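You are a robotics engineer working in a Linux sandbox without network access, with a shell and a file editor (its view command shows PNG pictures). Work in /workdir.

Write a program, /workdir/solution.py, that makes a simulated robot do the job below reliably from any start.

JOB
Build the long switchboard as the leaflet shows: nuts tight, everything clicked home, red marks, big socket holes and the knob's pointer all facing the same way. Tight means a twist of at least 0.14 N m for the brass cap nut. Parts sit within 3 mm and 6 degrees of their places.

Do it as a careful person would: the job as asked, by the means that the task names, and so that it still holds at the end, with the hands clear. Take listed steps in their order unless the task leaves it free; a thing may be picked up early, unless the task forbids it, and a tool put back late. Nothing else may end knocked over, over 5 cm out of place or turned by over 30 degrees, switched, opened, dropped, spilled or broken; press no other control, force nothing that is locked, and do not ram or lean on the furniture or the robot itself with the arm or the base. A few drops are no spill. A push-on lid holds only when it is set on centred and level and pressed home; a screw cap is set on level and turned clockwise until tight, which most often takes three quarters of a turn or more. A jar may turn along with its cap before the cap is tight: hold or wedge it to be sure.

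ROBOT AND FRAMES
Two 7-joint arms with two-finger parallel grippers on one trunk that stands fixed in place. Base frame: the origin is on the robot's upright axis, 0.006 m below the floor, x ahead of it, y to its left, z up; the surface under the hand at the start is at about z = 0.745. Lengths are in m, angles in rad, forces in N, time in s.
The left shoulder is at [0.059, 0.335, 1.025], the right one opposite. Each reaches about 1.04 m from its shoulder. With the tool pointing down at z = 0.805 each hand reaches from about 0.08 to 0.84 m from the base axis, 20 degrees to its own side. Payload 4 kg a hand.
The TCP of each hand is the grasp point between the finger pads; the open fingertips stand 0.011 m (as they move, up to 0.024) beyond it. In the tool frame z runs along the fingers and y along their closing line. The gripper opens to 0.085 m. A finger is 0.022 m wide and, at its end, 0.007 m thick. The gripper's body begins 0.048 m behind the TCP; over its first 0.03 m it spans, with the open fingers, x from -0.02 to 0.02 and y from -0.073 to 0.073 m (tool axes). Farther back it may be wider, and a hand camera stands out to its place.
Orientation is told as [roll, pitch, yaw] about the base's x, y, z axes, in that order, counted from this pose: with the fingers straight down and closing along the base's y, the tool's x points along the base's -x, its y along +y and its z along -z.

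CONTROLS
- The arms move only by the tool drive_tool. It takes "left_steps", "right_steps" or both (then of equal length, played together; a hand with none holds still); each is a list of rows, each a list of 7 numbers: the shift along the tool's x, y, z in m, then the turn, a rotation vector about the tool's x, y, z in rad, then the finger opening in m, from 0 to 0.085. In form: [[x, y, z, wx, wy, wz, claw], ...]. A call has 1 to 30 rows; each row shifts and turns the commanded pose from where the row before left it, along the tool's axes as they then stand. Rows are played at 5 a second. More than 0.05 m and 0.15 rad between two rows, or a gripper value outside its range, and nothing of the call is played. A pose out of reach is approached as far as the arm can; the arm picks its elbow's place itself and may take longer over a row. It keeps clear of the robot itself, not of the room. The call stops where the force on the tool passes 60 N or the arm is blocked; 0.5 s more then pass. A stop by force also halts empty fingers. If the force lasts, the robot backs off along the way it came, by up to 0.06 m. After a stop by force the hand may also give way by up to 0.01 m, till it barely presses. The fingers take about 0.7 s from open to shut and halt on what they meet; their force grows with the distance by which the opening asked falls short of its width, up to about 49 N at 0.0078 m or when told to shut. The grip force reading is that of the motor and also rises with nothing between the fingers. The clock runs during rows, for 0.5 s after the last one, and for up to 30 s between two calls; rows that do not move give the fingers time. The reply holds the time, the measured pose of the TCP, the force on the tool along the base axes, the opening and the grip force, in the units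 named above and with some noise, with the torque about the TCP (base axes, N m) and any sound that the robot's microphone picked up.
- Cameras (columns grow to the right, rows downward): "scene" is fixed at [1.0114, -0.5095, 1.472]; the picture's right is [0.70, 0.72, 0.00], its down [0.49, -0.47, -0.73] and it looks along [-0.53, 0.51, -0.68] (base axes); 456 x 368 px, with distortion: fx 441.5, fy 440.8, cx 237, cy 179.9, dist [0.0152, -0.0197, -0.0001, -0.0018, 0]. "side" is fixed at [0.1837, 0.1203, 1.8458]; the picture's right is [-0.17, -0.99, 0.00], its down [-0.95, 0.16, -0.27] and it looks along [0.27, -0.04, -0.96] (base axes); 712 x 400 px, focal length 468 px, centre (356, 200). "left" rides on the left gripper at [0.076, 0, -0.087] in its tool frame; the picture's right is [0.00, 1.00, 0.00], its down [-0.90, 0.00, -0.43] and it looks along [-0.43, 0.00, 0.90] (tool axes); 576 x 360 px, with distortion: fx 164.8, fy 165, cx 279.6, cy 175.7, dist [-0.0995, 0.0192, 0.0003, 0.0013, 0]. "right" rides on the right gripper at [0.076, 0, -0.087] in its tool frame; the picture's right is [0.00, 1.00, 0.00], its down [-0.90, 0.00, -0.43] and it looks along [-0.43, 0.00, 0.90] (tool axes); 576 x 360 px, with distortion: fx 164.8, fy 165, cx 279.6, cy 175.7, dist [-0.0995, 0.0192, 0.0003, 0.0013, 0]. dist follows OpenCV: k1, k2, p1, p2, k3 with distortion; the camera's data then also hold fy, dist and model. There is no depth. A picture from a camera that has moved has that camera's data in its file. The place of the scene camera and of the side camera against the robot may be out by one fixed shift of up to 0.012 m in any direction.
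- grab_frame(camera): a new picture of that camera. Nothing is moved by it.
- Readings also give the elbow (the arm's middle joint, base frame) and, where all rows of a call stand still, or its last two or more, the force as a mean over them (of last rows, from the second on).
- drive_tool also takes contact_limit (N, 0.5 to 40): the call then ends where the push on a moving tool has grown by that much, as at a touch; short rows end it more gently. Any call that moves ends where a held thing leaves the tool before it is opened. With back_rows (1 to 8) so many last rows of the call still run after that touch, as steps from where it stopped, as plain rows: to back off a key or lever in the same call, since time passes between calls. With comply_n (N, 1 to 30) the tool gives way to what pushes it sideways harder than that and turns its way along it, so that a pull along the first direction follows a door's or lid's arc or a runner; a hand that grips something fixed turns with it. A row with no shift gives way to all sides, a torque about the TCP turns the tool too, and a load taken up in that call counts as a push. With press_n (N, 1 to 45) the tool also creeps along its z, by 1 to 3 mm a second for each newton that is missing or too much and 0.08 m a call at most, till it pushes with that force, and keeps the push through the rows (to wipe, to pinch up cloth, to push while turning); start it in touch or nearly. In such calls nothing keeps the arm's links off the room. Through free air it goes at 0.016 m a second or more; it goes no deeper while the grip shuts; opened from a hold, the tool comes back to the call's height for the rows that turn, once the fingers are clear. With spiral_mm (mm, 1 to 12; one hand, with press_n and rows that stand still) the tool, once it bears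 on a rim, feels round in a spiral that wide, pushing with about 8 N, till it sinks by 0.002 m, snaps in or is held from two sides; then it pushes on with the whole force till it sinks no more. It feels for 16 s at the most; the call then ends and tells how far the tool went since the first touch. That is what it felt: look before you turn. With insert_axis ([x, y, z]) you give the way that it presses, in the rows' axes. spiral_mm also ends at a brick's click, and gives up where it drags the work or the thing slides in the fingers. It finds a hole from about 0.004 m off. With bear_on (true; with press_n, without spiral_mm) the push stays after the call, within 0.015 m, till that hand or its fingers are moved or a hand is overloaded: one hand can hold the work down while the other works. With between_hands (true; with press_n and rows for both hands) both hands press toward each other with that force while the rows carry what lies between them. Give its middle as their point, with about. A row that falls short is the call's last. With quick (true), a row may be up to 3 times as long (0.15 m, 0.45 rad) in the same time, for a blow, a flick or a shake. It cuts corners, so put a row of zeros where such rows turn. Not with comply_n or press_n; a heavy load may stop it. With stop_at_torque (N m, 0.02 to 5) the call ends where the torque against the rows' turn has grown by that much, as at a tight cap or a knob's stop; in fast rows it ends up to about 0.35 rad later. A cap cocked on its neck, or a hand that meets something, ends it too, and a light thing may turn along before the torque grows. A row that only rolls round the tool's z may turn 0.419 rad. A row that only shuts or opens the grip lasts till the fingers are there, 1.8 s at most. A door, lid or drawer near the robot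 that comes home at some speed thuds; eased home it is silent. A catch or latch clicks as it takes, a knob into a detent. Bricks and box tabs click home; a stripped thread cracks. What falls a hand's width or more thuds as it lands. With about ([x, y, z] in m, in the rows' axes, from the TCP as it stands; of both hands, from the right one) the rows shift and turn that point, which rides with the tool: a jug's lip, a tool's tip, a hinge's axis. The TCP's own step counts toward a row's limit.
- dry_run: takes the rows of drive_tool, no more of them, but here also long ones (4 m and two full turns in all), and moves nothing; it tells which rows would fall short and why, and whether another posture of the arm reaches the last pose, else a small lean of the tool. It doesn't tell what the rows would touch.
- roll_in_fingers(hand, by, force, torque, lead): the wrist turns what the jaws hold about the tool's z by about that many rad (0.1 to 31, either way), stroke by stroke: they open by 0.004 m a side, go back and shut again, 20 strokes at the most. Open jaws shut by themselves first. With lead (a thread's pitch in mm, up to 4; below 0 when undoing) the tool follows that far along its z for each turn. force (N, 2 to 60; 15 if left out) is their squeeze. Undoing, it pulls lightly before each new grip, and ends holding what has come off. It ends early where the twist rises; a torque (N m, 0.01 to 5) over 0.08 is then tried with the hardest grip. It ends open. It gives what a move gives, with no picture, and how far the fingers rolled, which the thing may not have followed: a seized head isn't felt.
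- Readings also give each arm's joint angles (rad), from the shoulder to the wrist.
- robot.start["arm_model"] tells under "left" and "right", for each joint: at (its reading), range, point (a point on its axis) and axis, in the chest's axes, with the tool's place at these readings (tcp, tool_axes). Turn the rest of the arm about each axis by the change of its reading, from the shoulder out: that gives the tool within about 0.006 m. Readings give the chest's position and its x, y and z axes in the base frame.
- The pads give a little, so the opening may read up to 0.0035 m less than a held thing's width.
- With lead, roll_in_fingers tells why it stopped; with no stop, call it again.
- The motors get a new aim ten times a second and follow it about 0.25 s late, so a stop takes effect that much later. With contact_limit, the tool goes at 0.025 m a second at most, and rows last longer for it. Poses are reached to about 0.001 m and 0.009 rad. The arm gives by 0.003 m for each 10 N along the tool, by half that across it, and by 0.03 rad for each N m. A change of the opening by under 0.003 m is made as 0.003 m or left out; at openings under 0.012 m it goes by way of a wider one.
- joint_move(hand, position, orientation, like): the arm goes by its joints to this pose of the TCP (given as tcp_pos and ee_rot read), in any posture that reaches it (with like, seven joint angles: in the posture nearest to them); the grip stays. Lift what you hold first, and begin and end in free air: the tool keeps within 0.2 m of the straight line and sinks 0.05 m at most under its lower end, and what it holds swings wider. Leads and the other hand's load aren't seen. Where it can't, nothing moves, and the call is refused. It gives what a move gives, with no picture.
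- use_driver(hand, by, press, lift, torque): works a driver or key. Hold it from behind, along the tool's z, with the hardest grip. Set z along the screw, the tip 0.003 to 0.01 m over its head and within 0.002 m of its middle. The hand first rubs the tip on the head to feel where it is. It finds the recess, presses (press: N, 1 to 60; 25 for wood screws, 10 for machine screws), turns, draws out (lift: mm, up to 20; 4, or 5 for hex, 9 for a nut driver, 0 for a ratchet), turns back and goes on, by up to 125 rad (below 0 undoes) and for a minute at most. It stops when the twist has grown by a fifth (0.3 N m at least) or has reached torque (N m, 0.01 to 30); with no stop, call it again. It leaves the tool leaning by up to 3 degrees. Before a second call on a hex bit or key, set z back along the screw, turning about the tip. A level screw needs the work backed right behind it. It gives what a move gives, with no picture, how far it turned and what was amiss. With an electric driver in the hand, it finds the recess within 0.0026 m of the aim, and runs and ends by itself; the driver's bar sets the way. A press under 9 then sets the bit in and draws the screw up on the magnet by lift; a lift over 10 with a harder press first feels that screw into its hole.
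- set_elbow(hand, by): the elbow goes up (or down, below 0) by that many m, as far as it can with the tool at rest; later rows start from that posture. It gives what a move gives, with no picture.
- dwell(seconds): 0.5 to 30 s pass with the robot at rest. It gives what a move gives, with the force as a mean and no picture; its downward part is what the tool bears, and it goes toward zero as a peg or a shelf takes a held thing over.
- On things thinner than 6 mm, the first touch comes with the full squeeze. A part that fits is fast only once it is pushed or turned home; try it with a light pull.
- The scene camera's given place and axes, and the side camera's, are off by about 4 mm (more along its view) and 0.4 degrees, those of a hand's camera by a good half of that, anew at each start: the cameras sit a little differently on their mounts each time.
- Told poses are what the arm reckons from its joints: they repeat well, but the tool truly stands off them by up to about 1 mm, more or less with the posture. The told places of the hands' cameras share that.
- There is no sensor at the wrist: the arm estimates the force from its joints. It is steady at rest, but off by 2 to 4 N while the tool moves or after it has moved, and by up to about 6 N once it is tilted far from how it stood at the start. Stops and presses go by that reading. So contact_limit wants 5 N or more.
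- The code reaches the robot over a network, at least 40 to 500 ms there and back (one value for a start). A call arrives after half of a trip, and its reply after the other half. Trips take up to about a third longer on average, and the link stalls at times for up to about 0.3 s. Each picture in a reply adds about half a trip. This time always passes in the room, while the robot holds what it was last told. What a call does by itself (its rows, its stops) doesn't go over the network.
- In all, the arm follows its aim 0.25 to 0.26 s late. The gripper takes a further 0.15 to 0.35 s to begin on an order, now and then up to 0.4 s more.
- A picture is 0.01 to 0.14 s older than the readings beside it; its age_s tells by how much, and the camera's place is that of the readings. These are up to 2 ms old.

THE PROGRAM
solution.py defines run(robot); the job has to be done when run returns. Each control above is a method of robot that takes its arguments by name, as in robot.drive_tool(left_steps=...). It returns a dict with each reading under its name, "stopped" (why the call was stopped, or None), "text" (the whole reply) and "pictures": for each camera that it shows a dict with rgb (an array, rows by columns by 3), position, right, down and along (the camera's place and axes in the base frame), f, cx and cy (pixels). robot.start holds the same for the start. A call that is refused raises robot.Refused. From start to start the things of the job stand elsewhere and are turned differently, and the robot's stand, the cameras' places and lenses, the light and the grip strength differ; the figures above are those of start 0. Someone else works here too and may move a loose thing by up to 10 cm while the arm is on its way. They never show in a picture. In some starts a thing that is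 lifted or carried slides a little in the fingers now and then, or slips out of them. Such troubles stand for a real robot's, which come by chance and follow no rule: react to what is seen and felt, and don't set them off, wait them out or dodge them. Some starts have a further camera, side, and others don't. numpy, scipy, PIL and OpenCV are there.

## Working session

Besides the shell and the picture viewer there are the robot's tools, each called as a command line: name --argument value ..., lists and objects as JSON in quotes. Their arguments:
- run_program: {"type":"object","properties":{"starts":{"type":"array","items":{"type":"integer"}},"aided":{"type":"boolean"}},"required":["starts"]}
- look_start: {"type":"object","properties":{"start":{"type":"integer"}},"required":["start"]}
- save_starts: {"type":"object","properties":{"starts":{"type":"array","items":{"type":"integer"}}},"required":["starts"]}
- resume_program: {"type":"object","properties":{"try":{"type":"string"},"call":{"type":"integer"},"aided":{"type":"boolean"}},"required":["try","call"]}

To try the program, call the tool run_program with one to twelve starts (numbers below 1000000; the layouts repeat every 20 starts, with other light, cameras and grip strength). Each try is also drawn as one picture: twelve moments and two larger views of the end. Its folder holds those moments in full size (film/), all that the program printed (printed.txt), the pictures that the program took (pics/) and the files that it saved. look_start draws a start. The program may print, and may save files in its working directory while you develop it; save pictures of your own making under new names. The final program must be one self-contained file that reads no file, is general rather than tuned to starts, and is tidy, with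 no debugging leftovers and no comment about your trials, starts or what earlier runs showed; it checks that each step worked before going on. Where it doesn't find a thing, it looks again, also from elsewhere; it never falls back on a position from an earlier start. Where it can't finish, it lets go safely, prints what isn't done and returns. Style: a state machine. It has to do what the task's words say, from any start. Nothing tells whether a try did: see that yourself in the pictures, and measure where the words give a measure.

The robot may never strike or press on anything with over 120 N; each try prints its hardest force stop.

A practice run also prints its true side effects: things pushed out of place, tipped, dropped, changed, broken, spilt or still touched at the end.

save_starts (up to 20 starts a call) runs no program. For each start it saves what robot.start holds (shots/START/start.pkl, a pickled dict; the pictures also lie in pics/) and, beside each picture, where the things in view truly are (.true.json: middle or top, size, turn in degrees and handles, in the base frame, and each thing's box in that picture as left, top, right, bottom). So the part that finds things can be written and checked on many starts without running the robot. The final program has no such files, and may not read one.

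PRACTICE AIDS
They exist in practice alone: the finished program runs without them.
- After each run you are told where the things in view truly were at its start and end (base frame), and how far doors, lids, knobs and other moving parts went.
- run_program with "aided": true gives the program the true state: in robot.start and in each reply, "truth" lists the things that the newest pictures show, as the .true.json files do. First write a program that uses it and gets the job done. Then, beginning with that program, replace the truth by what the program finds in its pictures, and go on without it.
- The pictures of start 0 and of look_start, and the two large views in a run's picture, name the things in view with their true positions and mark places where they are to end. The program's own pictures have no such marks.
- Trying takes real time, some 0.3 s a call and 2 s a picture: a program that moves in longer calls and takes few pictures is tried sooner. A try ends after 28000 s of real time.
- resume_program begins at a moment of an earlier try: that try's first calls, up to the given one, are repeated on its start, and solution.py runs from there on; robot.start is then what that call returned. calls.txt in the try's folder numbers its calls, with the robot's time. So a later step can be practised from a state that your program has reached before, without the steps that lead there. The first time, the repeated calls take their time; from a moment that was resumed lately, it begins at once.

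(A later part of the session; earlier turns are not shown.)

```bash
cd /workdir && wc -l src/*.py && ls dev
```

```text
    89 src/00_head.py
    60 src/05_hand_shape.py
   102 src/10_camera.py
   121 src/15_edges.py
   273 src/20_arms.py
    75 src/30_board.py
   169 src/35_shapes.py
   159 src/40_bench.py
   200 src/45_recognise.py
   124 src/50_stock.py
   240 src/55_grasps.py
   171 src/60_skills.py
   385 src/70_builder.py
  2168 total
cal.pkl
calib.py
cl.sh
data.py
e1.py
e2.py
e3.py
e4.py
e5.py
e6.py
e7.py
e8.py
e9.py
ed.py
h1.py
harness.py
ins.py
k1.py
k2.py
kin.py
lg.sh
mk.sh
mock.py
off.py
p1.py
p2.py
r1.py
r10.py
r2.py
r3.py
r4.py
r5.py
r6.py
r7.py
r8.py
r9.py
resume.json
show.py
sl.sh
tr.sh
truth.py
w1.py
x2.py
xlib.py
```

```bash
cd /workdir && cat src/00_head.py src/20_arms.py
```

```text
"""Builds the long switchboard with two arms and their hand cameras."""
import re
from dataclasses import dataclass, replace
from enum import Enum, auto
from functools import cached_property, lru_cache
from itertools import product

import cv2
import numpy as np
from scipy import ndimage
from scipy.optimize import linear_sum_assignment
from scipy.spatial.transform import Rotation

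cv2.setNumThreads(1)

MM = 0.001
HANDS = ("left", "right")
X, Y, Z = np.eye(3)


# ---------------------------------------------------------------------------
# Geometry
# ---------------------------------------------------------------------------

def ramp(values, zero, one):
    return np.clip((values - zero) / (one - zero), 0, 1)


def turn(vector):
    """Rotation matrix (or matrices) of a rotation vector in rad."""
    return Rotation.from_rotvec(vector).as_matrix()


def spin(axis, degrees):
    """Rotation matrix about a unit axis."""
    return turn(np.asarray(axis) * np.radians(degrees))


def turn_vector(matrix):
    return Rotation.from_matrix(matrix).as_rotvec()


def unit(vector):
    vector = np.asarray(vector)
    return vector / np.maximum(np.linalg.norm(vector, axis=-1, keepdims=True), 1e-12)


def degrees_between(a, b):
    return float(np.degrees(np.arccos(np.clip(unit(a) @ unit(b), -1, 1))))


class Pose:
    """A rigid placement: origin p and axes R (columns); on the left of @ it may also be a stack of them."""

    def __init__(self, p=(0, 0, 0), R=None):
        self.p = np.array(p, float)
        self.R = np.eye(3) if R is None else np.array(R, float)

    def __matmul__(self, other):
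        return Pose(self.p + self.R @ other.p, self.R @ other.R)

    def __call__(self, points):
        return np.asarray(points) @ self.R.T + self.p

    @property
    def inverse(self):
        return Pose(-self.R.T @ self.p, self.R.T)

    @property
    def tilt(self):
        return degrees_between(self.R[:, 2], Z)

    def shifted(self, by):
        return Pose(self.p + by, self.R)

    def nudged(self, step):
        """Shifted by step[:3] and turned by step[3:6], both in the outer frame."""
        return Pose(self.p + step[:3], turn(step[3:6]) @ self.R)

    def gap(self, other):
        """Distance in m and angle in degrees to another pose."""
        return (float(np.linalg.norm(self.p - other.p)),
                float(np.degrees(np.linalg.norm(turn_vector(self.R.T @ other.R)))))


def stacked(poses):
    return Pose([pose.p for pose in poses], [pose.R for pose in poses])


# ---------------------------------------------------------------------------
# The arms
# ---------------------------------------------------------------------------

TABLE_HEIGHT = 0.745
AIM_TOLERANCE = (1.5 * MM, 1.0)
WINDING_LIMIT = 2.7
ACROSS_LIMIT = 0.27
MOST_PRESS, GIVE_PER_NEWTON = 45, 0.58 * MM
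FREE_LEFT, FREE_RIGHT = 0.8, 0.7
HAND_ROOM, ELBOW_ROOM = 0.12, 0.08
LEFT_THE_TOOL = "left the tool"


class Setback(Exception):
    """A step did not work; the message says how."""


class Astray(Setback):
    """A part is not in the seat where it was left."""


def lean_of(R):
    """The level rotation vector that swings a tool from straight down to these axes."""
    axis = np.cross(-Z, R[..., 2])
    return unit(axis) * np.arctan2(np.linalg.norm(axis, axis=-1), -R[..., 2, 2])[..., None]


def heading_of(R):
    """The tool's turn about the upright once its lean is taken out."""
    return np.arctan2(-R[..., 1, 0] - R[..., 0, 1], R[..., 1, 1] - R[..., 0, 0])


def wrapped(angle):
    return (angle + np.pi) % (2 * np.pi) - np.pi


def pointing_down(degrees, pitch=0.0):
    """Tool axes with this heading, pitched about the fingers' closing line."""
    return spin(Z, degrees) @ TOOL_DOWN @ spin(Y, pitch)


class Arm:
    """One arm: its readings, its camera and its moves."""

    def __init__(self, rig, name):
        self.rig, self.name = rig, name
        self.side = 1 if name == "left" else -1
        model = rig.readings["arm_model"][name]
        shoulder, elbow, wrist = np.array(model["point"])[1::2]
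        self.shoulder = shoulder + rig.readings["chest position"]
        upper, fore, self.hand = np.linalg.norm(np.diff([shoulder, elbow, wrist, model["tcp"]], axis=0), axis=1)
        self.limbs = upper, fore
        folded = np.sqrt(upper ** 2 + fore ** 2 + 2 * upper * fore * np.cos(model["range"][3][1]))
        self.span = (folded + 0.02, upper + fore - 0.013)
        self.shunned = []
        self.camera = Camera(rig.readings["pictures"][name], self.pose)
        self.opening = WIDE_OPEN
        self.aim = self.pose

    def reading(self, key):
        return np.array(self.rig.readings[f"{self.name}_{key}"])

    @property
    def pose(self):
        return Pose(self.reading("tcp_pos"), Rotation.from_euler("xyz", self.reading("ee_rot")).as_matrix() @ TOOL_DOWN)

    @property
    def width(self):
        return float(np.clip(self.reading("grip_width"), 0, WIDE_OPEN))

    @property
    def holding(self):
        return self.opening == 0 and self.width > 3 * MM

    def to_wrist(self, p, R):
        return p - self.hand * R[..., 2] - self.shoulder

    def room(self, points):
        """How far points lie short of the table's end on this arm's side, beyond which the room is not free."""
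        return (FREE_LEFT if self.side > 0 else FREE_RIGHT) + self.side * self.rig.table.inverse(points)[..., 0]

    def hand_room(self, tools):
        return np.minimum(self.room(tools.p), self.room(tools.p - self.hand * tools.R[..., 2])) - HAND_ROOM

    def winding(self, p, R):
        """The heading at which the last joint stands mid-range, and how far this pose is from it."""
        reach = self.to_wrist(p, R)
        middle = np.arctan2(reach[..., 1], reach[..., 0]) + np.pi
        return middle, wrapped(heading_of(R) - middle)

    def strain(self, tools):
        """How awkward a pose, or each of a stack, is for this arm; infinite where it is out of reach."""
        reach = self.to_wrist(tools.p, tools.R)
        distance = np.linalg.norm(reach, axis=-1)
        raised = np.linalg.norm(reach + 0.05 * Z, axis=-1)
        spare = np.minimum(np.minimum(distance, raised) - self.span[0], self.span[1] - np.maximum(distance, raised))
        wound = np.abs(self.winding(tools.p, tools.R)[1])
        across = -np.minimum(self.side * tools.p[..., 1], self.side * (reach + self.shoulder)[..., 1])
        cost = ((np.arccos(np.clip(-tools.R[..., 2, 2], -1, 1)) / 0.45) ** 2 + 2 * ramp(spare, 0.04, 0)
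                + 0.2 * wound + 5 * ramp(wound, 2, WINDING_LIMIT) + 3 * ramp(across, -0.2, ACROSS_LIMIT))
        possible = (spare > 0) & (wound < WINDING_LIMIT) & (across < ACROSS_LIMIT) & (self.hand_room(tools) > 0)
        for pose in self.shunned:
            possible &= (np.linalg.norm(tools.p - pose.p, axis=-1) > 0.05) | (np.sum(tools.R * pose.R, (-1, -2)) < 2.97)
        return np.where(possible, cost, np.inf)

    def within_reach(self, tool):
        """A pose moved level until the arm reaches it and the hand is over the table."""
        reach = self.to_wrist(tool.p, tool.R)
        level = np.linalg.norm(reach[:2])
        limits = np.sqrt(np.maximum(np.add(self.span, [0.01, 0]) ** 2 - reach[2] ** 2, 0.2 ** 2))
        tool = tool.shifted(reach * [1, 1, 0] * (np.clip(level, *limits) / level - 1))
        return tool.shifted(self.rig.table.R[:, 0] * self.side * max(-self.hand_room(tool), 0))

    def path(self, start, stops, stride, swing):
        """Poses through these stops that turn the way round which the last joint allows."""
        middle, wound = self.winding(start.p, start.R)
        joint = -self.side * self.reading("joint angles")[6] if start is self.aim else wound
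        here = np.r_[start.p, lean_of(start.R), middle + joint + wrapped(wound - joint)]
        for stop in stops:
            way = np.r_[stop.p, lean_of(stop.R), sum(self.winding(stop.p, stop.R))] - here
            count = int(max(np.linalg.norm(way[:3]) / stride, (np.linalg.norm(way[3:6]) + abs(way[6])) / swing)) + 1
            for _ in range(count):
                here = here + way / count
                yield Pose(here[:3], turn(here[3:6]) @ turn(Z * here[6]) @ TOOL_DOWN)

    def rows(self, stops, stride=0.045, swing=0.14):
        poses = [self.aim, *self.path(self.aim, stops, stride, swing)]
        steps = [last.inverse @ pose for last, pose in zip(poses, poses[1:])]
        return [[*map(float, step.p), *map(float, turn_vector(step.R)), self.opening] for step in steps]

    def elbow_circle(self, tools):
        """The circle on which the elbow can swing in each pose: its middle, its upward and its outward radius."""
        reach, (upper, fore) = self.to_wrist(tools.p, tools.R), self.limbs
        distance = np.linalg.norm(reach, axis=-1, keepdims=True)
        along = (upper ** 2 - fore ** 2 + distance ** 2) / (2 * distance)
        leftward = unit(np.cross(Z, reach)) * np.sqrt(np.maximum(upper ** 2 - along ** 2, 1e-4))
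        return self.shoulder + along * unit(reach), np.cross(unit(reach), leftward), self.side * leftward

    def swivel(self):
        middle, upward, outward = self.elbow_circle(self.pose)
        return np.arctan2(*np.array([outward, upward]) @ (self.reading("elbow") - middle))

    def raise_elbow(self):
        """Bring the elbow back up where it has drifted far aside or toward the table's end."""
        if abs(self.swivel()) > 0.7 or self.swivel() > 0.25 and self.room(self.reading("elbow")) < 2 * ELBOW_ROOM:
            self.rig.call("set_elbow", hand=self.name, by=0.3)
            self.aim = self.pose

    def stage_toward(self, goal):
        """The farthest pose on the way to a goal up to which the elbow stays clear, however it drifts."""
        if np.less(self.aim.gap(goal), (0.04, 10)).all():
            return goal
        self.raise_elbow()
        poses = list(self.path(self.aim, [goal], 0.03, 0.13))[:-1] + [goal]
        shift, degrees = self.aim.gap(poses[0])
        drift = (2 * shift + np.radians(degrees) / 2) * np.arange(1, len(poses) + 1)
        swivels = self.swivel() + np.outer(np.linspace(-1, 1, 9), drift)[..., None]
        middle, upward, outward = self.elbow_circle(stacked(poses))
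        elbows = middle + np.cos(swivels) * upward + np.sin(swivels) * outward
        clear = np.all((self.room(elbows) > ELBOW_ROOM) & (elbows[..., 2] > self.rig.table.p[2] + 0.15), 0)
        return poses[max(np.argmin(np.r_[clear[:28], False]) - 1, 0)]

    def first_out_of_reach(self, stops):
        """The first pose on the way through these stops that the robot says it would not reach, or None."""
        self.raise_elbow()
        for stride, swing in ((0.15, 0.5), (0.3, 1.0), (1.0, 2.0)):
            rows = self.rows(stops, stride, swing)
            if len(rows) <= 30:
                break
        try:
            answer = self.rig.robot.dry_run(**{f"{self.name}_steps": rows})["text"]
        except self.rig.robot.Refused:
            return None
        short = re.search(r"fall short: row (\d+)", answer)
        return short and list(self.path(self.aim, stops, stride, swing))[int(short[1]) - 1]

    def rest(self, count):
        return [[0.0] * 6 + [self.opening]] * count

    def follow(self, rows):
        """Keep track of the commanded pose, which the next rows start from, with the readings as a check."""
        for row in rows:
            self.aim = self.aim @ Pose(row[:3], turn(row[3:6]))
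        pose = self.pose
        astray = self.rig.readings["stopped"] or np.greater(pose.gap(self.aim), AIM_TOLERANCE).any()
        trust = 1.0 if astray else 0.3 if np.any(rows, 0)[:6].any() else 0.0
        self.aim = self.aim.nudged(trust * np.r_[pose.p - self.aim.p, turn_vector(pose.R @ self.aim.R.T)])

    def drive(self, rows, **options):
        return self.rig.drive({self: rows}, **options)

    def go(self, *stops, **options):
        for stop in stops:
            if np.greater(self.aim.gap(stop), (0.1 * MM, 0.1)).any():
                self.rig.go({self: stop}, **options)

    def feel(self, goal, stride=3 * MM, force=6.0):
        """Creep toward a pose; tells whether a touch stopped the tool."""
        if self.drive(self.rows([goal], stride, 0.03), contact_limit=force)["stopped"]:
            return True
        self.aim = goal
        return False

    def press(self, force, way=-Z, **options):
        """Push one way and keep pushing; what exceeds the robot's own press is added by driving deeper."""
        self.drive(self.rest(5), press_n=min(force, MOST_PRESS), insert_axis=(unit(way) @ self.pose.R).tolist(), **options)
        if force > MOST_PRESS and not self.rig.readings["stopped"]:
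            self.drive(self.rows([self.aim.shifted(way * (force - MOST_PRESS) * GIVE_PER_NEWTON)], MM) + self.rest(2))

    def ease(self, force, way=-Z):
        """Take back a push, which leaves the commanded pose beyond the tool unless a stop ended it."""
        if not self.rig.readings["stopped"]:
            self.drive(self.rows([self.aim.shifted(-way * force * GIVE_PER_NEWTON)], 0.008) + self.rest(1))
        self.aim = self.pose

    def grip(self, opening):
        if opening != self.opening:
            self.opening = float(opening)
            self.drive(self.rest(3))

    def look(self):
        picture = self.rig.robot.grab_frame(camera=self.name)["pictures"][self.name]
        return View(self.camera, picture, self.width)


class Rig:
    """The robot with its two arms and its newest readings; the table's frame has its x along the table."""

    def __init__(self, robot):
        self.robot = robot
        self.readings = robot.start
        self.clicks = 0
        self.table = Pose([0.5, 0, TABLE_HEIGHT], spin(Z, -90))
        self.arms = [Arm(self, name) for name in HANDS]

    def call(self, control, **arguments):
        try:
            self.readings = getattr(self.robot, control)(**arguments)
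        except self.robot.Refused as refusal:
            raise Setback(f"{control} was refused: {refusal}") from None
        self.clicks += "snap" in str(self.readings.get("heard"))
        return self.readings

    def drive(self, rows, **options):
        """Play rows for one arm or both, as many as one call takes."""
        count = min(max(map(len, rows.values())), 30)
        rows = {arm: (own + arm.rest(count))[:count] for arm, own in rows.items()}
        holding = any(arm.holding for arm in rows)
        self.call("drive_tool", **{f"{arm.name}_steps": own for arm, own in rows.items()}, **options)
        for arm in self.arms:
            arm.follow(rows.get(arm, arm.rest(1)))
        if holding and LEFT_THE_TOOL in str(self.readings["stopped"]):
            raise Setback("it slipped out of the fingers")
        return self.readings

    def go(self, goals, quick=False, exact=True):
        """Move one arm or both through free air, stage by stage, and make sure that they got there."""
        pace, misses = dict(stride=0.08, swing=0.26) if quick else {}, 0
        while goals:
            stages = {arm: arm.stage_toward(goal) for arm, goal in goals.items()}
            rows = {arm: arm.rows([stage], **pace) + arm.rest(1) for arm, stage in stages.items()}
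            stopped = self.drive(rows, quick=quick)["stopped"]
            if stopped and LEFT_THE_TOOL not in stopped:
                raise Setback(stopped)
            short = [arm for arm, stage in stages.items() if np.greater(arm.pose.gap(stage), AIM_TOLERANCE).any()]
            misses += bool(short)
            if misses == 4:
                short[0].shunned.append(goals[short[0]])
                raise Setback("a pose was out of reach")
            goals = {arm: goal for arm, goal in goals.items() if (exact if arm in short else stages[arm] is not goal)}
```

```bash
cd /workdir && cat src/55_grasps.py src/60_skills.py
```

```text
# ---------------------------------------------------------------------------
# Choosing grasps and ways
# ---------------------------------------------------------------------------

MOST_LEAN, PITCH_STEP = 56, 7.5
SKEWS = (0, -12, 12, -24, 24)
HOVER = 0.025
PAD_SPOTS = np.array(list(product((0, -6, 6), (-3, 0, 2, 3.7, 6, 8.5))))
FINGER_GAPS = ((5 * MM, 0.0), (2.5 * MM, 3.0))

# How near the hand may come to things: (pads or rest of the hand, mm beside, mm above, cost of coming nearer)
MARGINS = [(0, 0, 0.5, np.inf), (1, 3, 1, np.inf), (0, 1, 1.5, 4), (0, 2, 2.2, 2), (0, 4, 2.8, 1), (1, 10, 7, 3)]

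# For fitting a part: how far the tool may be pitched against it, and from how high (mm) it may slide into its seat
FITTING = dict(plate=(31, 0), nut=(0, 0), knob=(23, 1), carrier=(23, 2), **dict.fromkeys(CUTOUT_SIZE, (23, 6.5)))

# How many degrees short of standing upright, and of lying on its side, a part may be let go and still settle there
SETTLING = dict(switch=(6, 30), lamp=(8, 32), holder=(10, 30), socket=(22, 32), fan=(25, 25), knob=(30, 15),
                nut=(22, 15), carrier=(3, 15))


def backed_off(tool, by=HOVER):
    return tool.shifted(-by * tool.R[:, 2])


def equivalent_seats(seat, kind):
    return [seat @ Pose(R=spin(Z, degrees)) for degrees in range(0, 360, SYMMETRY.get(kind, 360))]


@dataclass
class Grasp:
    """The tool's pose in a part's frame, the width held, and the opening before and after."""
    tool: Pose
    width: float
    opening: float
    cost: float


class Handle:
    """Two opposite faces of a part."""

    def __init__(self, shape, solids, axis, for_fitting):
        skin = np.vstack([solid.skin(1.0) for solid in solids])
        faces = [skin[(skin[:, 3:6] @ way > 0.999) & (skin[:, :3] @ way > np.max(skin[:, :3] @ way) - 0.5)]
                 for way in (axis, -axis)]
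        first, second = (face[:, :3].mean(0) * shape.size for face in faces)
        self.axis, self.for_fitting = axis, for_fitting
        self.centre, self.width = (first + second) / 2, float((first - second) @ axis)
        self.faces = [((face[:, :3] * shape.size - self.centre) / MM, face[:, 7]) for face in faces]
        around = shape.cloud - self.centre
        self.in_the_way = around[np.abs(around @ axis) > self.width / 2 + 0.4 * MM][::3] / MM

    @lru_cache(None)
    def approaches(self, skew):
        """The tool's axes for every way to close on these faces, each with its holding costs."""
        ahead = X if self.axis[2] else -Z
        axes = [spin(self.axis, degrees) @ axes_along(ahead, side * self.axis) @ spin(X, skew)
                for degrees in np.arange(0, 360, PITCH_STEP) for side in (1, -1)]
        return [(R, costs) for R in axes for costs in [self.holding_costs(R)] if costs.min() < np.inf]

    def holding_costs(self, R):
        """How poor the hold is with the fingertips at each of PAD_SPOTS."""
        offset, depth = PAD_SPOTS.T[..., None]
        hold = 1
        for points, areas in self.faces:
            x, _, z = (points @ R).T
            inside_pad = 5 - np.hypot(np.maximum(np.abs(x - offset) - 6, 0), np.maximum(z - depth + 5, 0))
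            hold = np.minimum(hold, ramp(inside_pad, 0, 4) @ areas / min(0.6 * areas.sum(), 60))
        x, _, z = (self.in_the_way @ R).T
        possible = (hold > 0.15) & ~np.any((np.abs(x - offset) < 12.5) & (z < depth + 1), 1)
        costs = -7 * np.log(np.maximum(hold, 0.1)) + np.abs(PAD_SPOTS - [0, 3.7]) @ [0.12, 0.1]
        return np.where(possible, costs, np.inf)

    def grazing_costs(self, R, ups, floors):
        """How near the hand comes to level ground, for each of PAD_SPOTS and each way up of the part."""
        up = ups @ R
        tools = (ups @ self.centre - floors - up[:, 2] * fingertip(self.width)) / MM + PAD_SPOTS @ up[:, ::2].T
        lows = [tools + np.min(cloud @ up.T, 0) / MM for cloud in hand_clouds(self.width, self.width)]
        return sum(np.where(lows[piece] < above, penalty, 0) for piece, _, above, penalty in MARGINS)

    def grasps(self, R):
        """The grasps with these tool axes; where they meet the faces askew, the fingers open wider."""
        skew = abs(R[:, 2] @ self.axis)
        return [Grasp(Pose(self.centre + R @ [offset, 0, depth] * MM - R[:, 2] * fingertip(self.width), R),
                      self.width, min(self.width + 2 * gap + 0.04 * round(skew, 2), WIDE_OPEN), cost + extra + 30 * skew)
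                for (offset, depth), cost in zip(PAD_SPOTS, self.holding_costs(R)) if cost < np.inf
                for gap, extra in FINGER_GAPS]


class Terrain:
    """The heights of everything that a hand must keep clear of."""

    def __init__(self, bench, height):
        self.bench = bench
        self.widened = {beside: cv2.dilate(height, round_window(2 * beside + 1)) for _, beside, _, _ in MARGINS}

    def headroom(self, points, beside):
        """By how many mm all these points lie above whatever is within so many mm beside them."""
        points = self.bench.local(points)
        return float(np.min(points[..., 2] - self.widened[beside][cells_under(points)]))

    def crowding(self, tool, grasp, margins=MARGINS):
        """The cost of the hand's nearness to things in a grasp and on its way in."""
        clouds, cost = [tool(cloud) for cloud in hand_clouds(grasp.width, grasp.opening)], 0
        for back, (piece, beside, above, penalty) in product((0, HOVER / 2), margins):
            if self.headroom(clouds[piece] - back * tool.R[:, 2], beside) < above:
                cost += penalty / (2 if back else 1)
                if cost == np.inf:
                    break
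        return cost

    def lift_needed(self, tool, cloud):
        """How far a pose must be raised for these points of the hand and its load to travel safely."""
        return max(0.0, (16 - self.headroom(tool(cloud), 10)) * MM)

    def route(self, arm, goal, cloud):
        """Stops that lead up, across at the lowest safe height, and down to a goal."""
        level = [Pose([*pose.p[:2], max(arm.aim.p[2], goal.p[2])], pose.R) for pose in (arm.aim, goal)]
        lift = max(self.lift_needed(pose, cloud) for pose in arm.path(level[0], level, 0.015, 0.15))
        return [arm.within_reach(pose.shifted(Z * lift)) for pose in level] + [goal]

    def free_spots(self):
        """Places on the bare board with room to set a part down, each with a cost for its tightness."""
        room = cv2.distanceTransform(np.uint8(self.widened[0] == BOARD_TOP), cv2.DIST_L2, 5)
        spots = np.array([(x, y, BOARD_TOP) for x in range(-360, 361, 60) for y in (-155, -125, -95)])
        return [(self.bench.world(spot), 3 * ramp(free, 60, 30)) for spot, free in zip(spots, room[cells_under(spots)]) if free > 30]


@dataclass
class Plan:
    """One pick and place: straight into the part's seat, or to a spot where it can be taken better."""
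    arm: Arm
    part: Part
    grasp: Grasp
    goal: Pose
    fits: bool
    cost: float

    @property
    def pick(self):
        return self.part.pose @ self.grasp.tool

    @property
    def place(self):
        return self.goal @ self.grasp.tool


class Planner:
    """Finds the cheapest next move of a part toward its seat; fee is the cost of setting it down on the way."""

    def __init__(self, arms, terrain, part, seat, fee):
        self.arms, self.terrain, self.part, self.fee = arms, terrain, part, fee
        self.seats = equivalent_seats(seat, part.kind)
        self.most_pitch, self.slide = FITTING[part.kind]

    def best(self):
        plan = self.search(self.sketches([], [0]), None)
        if self.part.kind in RESTS and (plan is None or plan.cost > self.fee):
            spots = self.terrain.free_spots()
            plan = self.search(self.sketches(spots, [0]), plan) or self.search(self.sketches(spots, SKEWS), None)
        return plan

    def fitting_cost(self, handle, R):
        pitch = degrees_between(R[:, 2], -Z)
        square = handle.for_fitting and abs(R[:, 2] @ handle.axis) < 0.01
        return (pitch / 12) ** 2 if square and pitch < self.most_pitch + 0.1 else np.inf

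    def releases(self):
        """Attitudes to let go in: upright, nearly so, on its side, nearly so, and as it lies now."""
        shape, up = self.part.shape, self.part.pose.R[2]
        hinges = [handle.axis for handle in shape.handles if handle.for_fitting] if shape.kind in ROUND else [Y]
        hinge = min(hinges, key=lambda axis: abs(up @ axis))
        hinge = hinge if np.cross(up, Z) @ hinge > 0 else -hinge
        lying, (to_stand, to_lie) = RESTS[shape.kind][1], SETTLING[shape.kind]
        tilts = [0, to_stand] * int(up[2] < 0.85) + [lying, lying + to_lie] * int(up[2] < -0.2)
        as_it_lies = self.terrain.bench.box.R.T @ self.part.pose.R if tilts else np.eye(3)
        return np.array([spin(hinge, tilt) for tilt in tilts] + [as_it_lies])

    def stopovers(self, releases, spots):
        shape = self.part.shape
        for release, degrees, (spot, _) in product(releases, range(0, 360, 30), spots):
            R = self.terrain.bench.box.R @ spin(Z, degrees) @ release
            yield Pose(spot - R @ shape.centre * [1, 1, 0] - Z * np.min(shape.corners @ R[2]), R)

    def sketches(self, spots, skews):
        """Ways to hold the part and places to take it, with a rough cost of all the moves that it then needs."""
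        releases = self.releases() if spots else np.zeros((0, 3, 3))
        goals = self.seats + list(self.stopovers(releases, spots))
        poses, ups = stacked([self.part.pose] + goals), releases[:, 2]
        floors, holds, tables = np.min(self.part.shape.corners @ ups.T, 0), [], []
        for handle, skew in product(self.part.shape.handles, skews):
            for R, holding in handle.approaches(skew):
                fitting = self.fitting_cost(handle, R)
                if spots or fitting < np.inf:
                    tools = poses @ Pose(handle.centre - R[:, 2] * 0.017, R)
                    leaning = np.where(-tools.R[:, 2, 2] < np.cos(np.radians(MOST_LEAN)), np.inf, 0)
                    grazing = handle.grazing_costs(R, ups, floors)
                    holds += [(arm, handle, R) for arm in self.arms]
                    tables += [(np.float32(arm.strain(tools) + leaning), [fitting], holding, grazing) for arm in self.arms]
        strains, fitting, holding, grazing = map(np.array, zip(*tables))
        picking, seating, passing = np.split(strains, [1, 1 + len(self.seats)], 1)
        seating += fitting
        if spots:
            passing += self.outlook(passing.reshape(len(holds), len(ups), -1, len(spots)), seating.min(1),
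                                    holding, grazing, [tightness for _, tightness in spots]).ravel()
        costs = picking + np.hstack([seating + (0 if self.part.pose.tilt < 35 else np.inf), passing])
        return sorted([(costs[row, column], *holds[row], goals[column], column < len(self.seats))
                       for row in np.flatnonzero(costs.min(1) < np.inf) for column in np.argsort(costs[row])[:40].tolist()],
                      key=lambda sketch: sketch[0])

    def outlook(self, strains, seating, holding, grazing, tightness):
        """The cost of stopping over in each attitude, turn and spot, with the up to three moves that follow."""
        nearly = np.arange(grazing.shape[2]) % 2
        carrying = holding + seating[:, None]
        for _ in range(3):
            onward = np.min(strains + np.min(grazing + carrying[..., None], 1)[..., None, None], 0)
            costs = onward[np.arange(len(nearly)) - nearly] + 2 * nearly[:, None, None] + tightness + self.fee
            placing = np.min(strains + costs, (2, 3))
            carrying = np.minimum(carrying, holding + np.min(grazing + placing[:, None], 2))
        return costs

    def search(self, sketches, best):
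        """The cheapest plan once the hold and the room for the hand are counted in."""
        bound, known = best.cost if best else np.inf, {}
        for rough_cost, arm, handle, R, goal, fits in sketches:
            if rough_cost >= bound:
                break
            key = (handle, R.tobytes())
            if key not in known:
                known[key] = [(grasp.cost + self.terrain.crowding(self.part.pose @ grasp.tool, grasp), grasp)
                              for grasp in handle.grasps(R) if rough_cost + grasp.cost < bound]
            for cost, grasp in known[key]:
                if rough_cost + cost < bound:
                    place = (goal @ grasp.tool).shifted(Z * self.slide * MM * fits)
                    cost += rough_cost + self.terrain.crowding(place, grasp, MARGINS[:2] if fits else MARGINS)
                    if cost < bound:
                        best, bound = Plan(arm, self.part, grasp, goal, fits, cost), cost - 0.3
        return best


# ---------------------------------------------------------------------------
# What one arm can do
# ---------------------------------------------------------------------------

SHUT, ON_FLANGE_ENDS, BESIDE_CUTOUTS, BESIDE_FLANGES = 0.0, 0.036, 0.05, 0.061
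SURELY_ENTERED, LOOSELY_SEATED = 4.5 * MM, 8.5 * MM
NUT_TORQUE, NUT_PITCH = 0.28, 0.8

# A held part that stays so many mm above its seat has landed on the rim
ON_THE_RIM = dict(plate=9, nut=8, knob=8, carrier=9, switch=9.5, socket=9.5, holder=12, lamp=12, fan=12)

# Where a part lies in the tool frame in the three pictures that fix its pose
PART_IN_VIEWS = np.array([[0.1, 0.09, 0.055], [0.1, -0.09, 0.055], [-0.015, 0, 0.055]])


def parking_pose(arm):
    return arm.within_reach(Pose([0.4, 0.52 * arm.side, TABLE_HEIGHT + 0.22], pointing_down(180)))


def camera_over(arm, frame, point, heading, roll=0):
    """The reachable tool pose that brings the camera nearest to a point of the plate's or the box's frame."""
    R = frame.R @ pointing_down(heading + 90) @ spin(X, roll)
    return arm.within_reach(Pose(frame(point) - R @ CAMERA_ON_TOOL, R))


def viewpoints(arm, terrain, point, heading):
    """Poses near a heading from which the arm sees a point from three sides; they lean outward where it is far."""
    hinge, cloud = unit(np.cross(point - arm.shoulder, Z)), np.vstack(hand_clouds(WIDE_OPEN, WIDE_OPEN))
    choices = []
    for turned, lean in product(range(-90, 91, 30), (0, 10, 20, 30)):
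        R = spin(hinge, lean) @ pointing_down(heading + turned)
        ideal = [Pose(point - R @ offset, R) for offset in PART_IN_VIEWS]
        tools = [arm.within_reach(tool.shifted(Z * terrain.lift_needed(tool, cloud))) for tool in ideal]
        astray = sum(tool.gap(other)[0] for tool, other in zip(tools, ideal))
        wound = max(abs(arm.winding(tool.p, R)[1]) for tool in tools)
        choices.append((astray / 0.015 + abs(turned) / 30 + lean / 8 + 30 * ramp(wound, 2, 3), tools))
    return min(choices, key=lambda choice: choice[0])[1]


def fingertips_on(point, R, opening):
    """The pose with these axes in which the lowest part of the fingertips is around a point."""
    pads = hand_clouds(opening, opening)[0] @ R.T
    lowest = pads[pads[:, 2] < pads[:, 2].min() + 0.5 * MM].mean(0)
    return Pose(point - lowest + R[:, 1] * (lowest @ R[:, 1]), R)


def touching_axes(arm, spot):
    """The easiest tool axes for touching a spot of the plate with the fingers spread across it."""
    pitches = np.arange(-30, 31, 5)
    axes = np.array([spot.R @ pointing_down(heading, pitch) for heading in (0, 180) for pitch in pitches])
    costs = arm.strain(Pose(spot.p - 0.02 * axes[..., 2], axes)) + np.abs(np.tile(pitches, 2)) / 3
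    return axes[np.argmin(costs - axes[..., 0] @ arm.aim.R[:, 0])]


def centring_axes(arm, spot):
    """Tool axes for pressing on something round without spinning it.

    The tips bear with their corners, and the two corners lie along the arm's outward thrust.
    """
    axes = np.array([pointing_down(heading, pitch) for heading in range(0, 360, 10) for pitch in (-25, -12, 12, 25)])
    outward = unit((spot.p - arm.shoulder) * [1, 1, 0])
    return axes[np.argmin(arm.strain(Pose(spot.p - 0.02 * axes[..., 2], axes)) + 8 * np.abs(axes[..., 0] @ outward))]


def touch(arm, spot, opening, axes=touching_axes, above=0.014, below=0.004):
    """Feel down with the fingertips; tells how far above the spot they meet something."""
    level = fingertips_on(spot.p, axes(arm, spot), opening)
    arm.grip(opening)
    arm.go(level.shifted(Z * above))
    if not arm.feel(level.shifted(-Z * (below + 6 * GIVE_PER_NEWTON))):
        raise Astray("the fingertips met nothing")
    return arm.pose.p[2] - level.p[2]


def rise(arm, by=0.015):
    arm.go(arm.aim.shifted(Z * by))


def height_over_seat(arm, seat, plate, opening):
    """How far a part stands above its seat, felt against the plate beside it."""
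    part = touch(arm, seat, opening)
    rise(arm)
    beside = touch(arm, seat.shifted(-Z * plate.inverse(seat.p)[2]), BESIDE_FLANGES)
    rise(arm, 0.045)
    return part - beside


def take(arm, plan):
    """Close on the part from the hovering pose and ease it off its bed; gives its pose in the tool frame."""
    grasp = plan.grasp
    swing = fingertip(grasp.width) - fingertip(grasp.opening)
    deepest = backed_off(plan.pick, -swing - 1.5 * MM)
    arm.feel(deepest)
    short = max((deepest.p - arm.pose.p) @ deepest.R[:, 2], 0)
    trouble = short > 5.5 * MM and "the fingers met something on their way in"
    if not trouble:
        arm.go(backed_off(deepest, short + swing + 0.3 * MM), exact=False)
        arm.grip(SHUT)
        if abs(arm.width - grasp.width) > 3 * MM + max(grasp.opening - grasp.width - 10 * MM, 0):
            trouble = f"the fingers closed to {arm.width / MM:.0f} mm instead of {grasp.width / MM:.0f} mm"
        elif arm.feel(arm.aim.shifted(Z * 0.015), 5 * MM, 10.0):
            trouble = "the part did not come free"
    if trouble:
        arm.grip(grasp.opening)
        arm.shunned.append(plan.pick)
        raise Setback(trouble)
    return grasp.tool.inverse.shifted(Z * (short - MM))


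def let_go(arm, opening):
    arm.grip(opening)
    arm.go(backed_off(arm.aim))


def put_down(arm, tool, opening):
    """Lower the held part from just above a pose until it bears, and let go."""
    arm.feel(tool.shifted(-Z * 2 * MM))
    let_go(arm, opening)


def slide_in(arm, tool, on_the_rim):
    """Lower the held part into its seat, feeling round for the way in where it lands on the rim."""
    arm.feel(tool.shifted(Z * MM))
    for width, height in ((3, SURELY_ENTERED), (4, on_the_rim), (6, on_the_rim)):
        if arm.pose.p[2] - tool.p[2] > height:
            arm.press(9, spiral_mm=width)
            arm.ease(9)
    if arm.pose.p[2] - tool.p[2] > on_the_rim:
        raise Setback("it did not enter its seat")


def press_home(arm, seat, opening, axes, slant):
    """Press a part that sits loosely in its seat with the fingertips; tells whether it clicked.

    The arm thrusts outward as it yields, so the push is slanted toward the shoulder.
    """
    if not -2.5 * MM < touch(arm, seat, opening, axes) < LOOSELY_SEATED:
        raise Astray("it is not in its seat")
    way, clicks = -Z - slant * unit((seat.p - arm.shoulder) * [1, 1, 0]), arm.rig.clicks
    for force in (25, 35, 45, 52):
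        arm.press(force, way)
        if arm.rig.clicks > clicks:
            break
    arm.ease(force, way)
    rise(arm)
    return arm.rig.clicks > clicks


def screw_tight(arm, seat, plate, width):
    """Roll a nut that sits on its stud down until it is tight."""
    if not -2 * MM < touch(arm, seat, SHUT) < LOOSELY_SEATED:
        raise Astray("it is not on its stud")
    rise(arm, 0.005)
    for _ in range(6):
        arm.grip(width + 0.012)
        upright = pointing_down(np.degrees(heading_of(arm.pose.R)))
        arm.go(fingertips_on(seat.p - Z * 7.5 * MM, upright, width))
        reply = arm.rig.call("roll_in_fingers", hand=arm.name, by=20.0, force=15.0, torque=NUT_TORQUE, lead=NUT_PITCH)
        arm.aim, arm.opening = arm.pose, arm.width
        if "shut on nothing" in str(reply["stopped"]):
            raise Astray("it fell off its stud")
        if "rose to the torque" in str(reply["stopped"]):
            break
    else:
        raise Setback("it did not get tight")
    arm.grip(width + 0.012)
    rise(arm, 0.025)
    if height_over_seat(arm, seat, plate, SHUT) > 1.5 * MM:
        raise Setback("it jammed before it was down")
```

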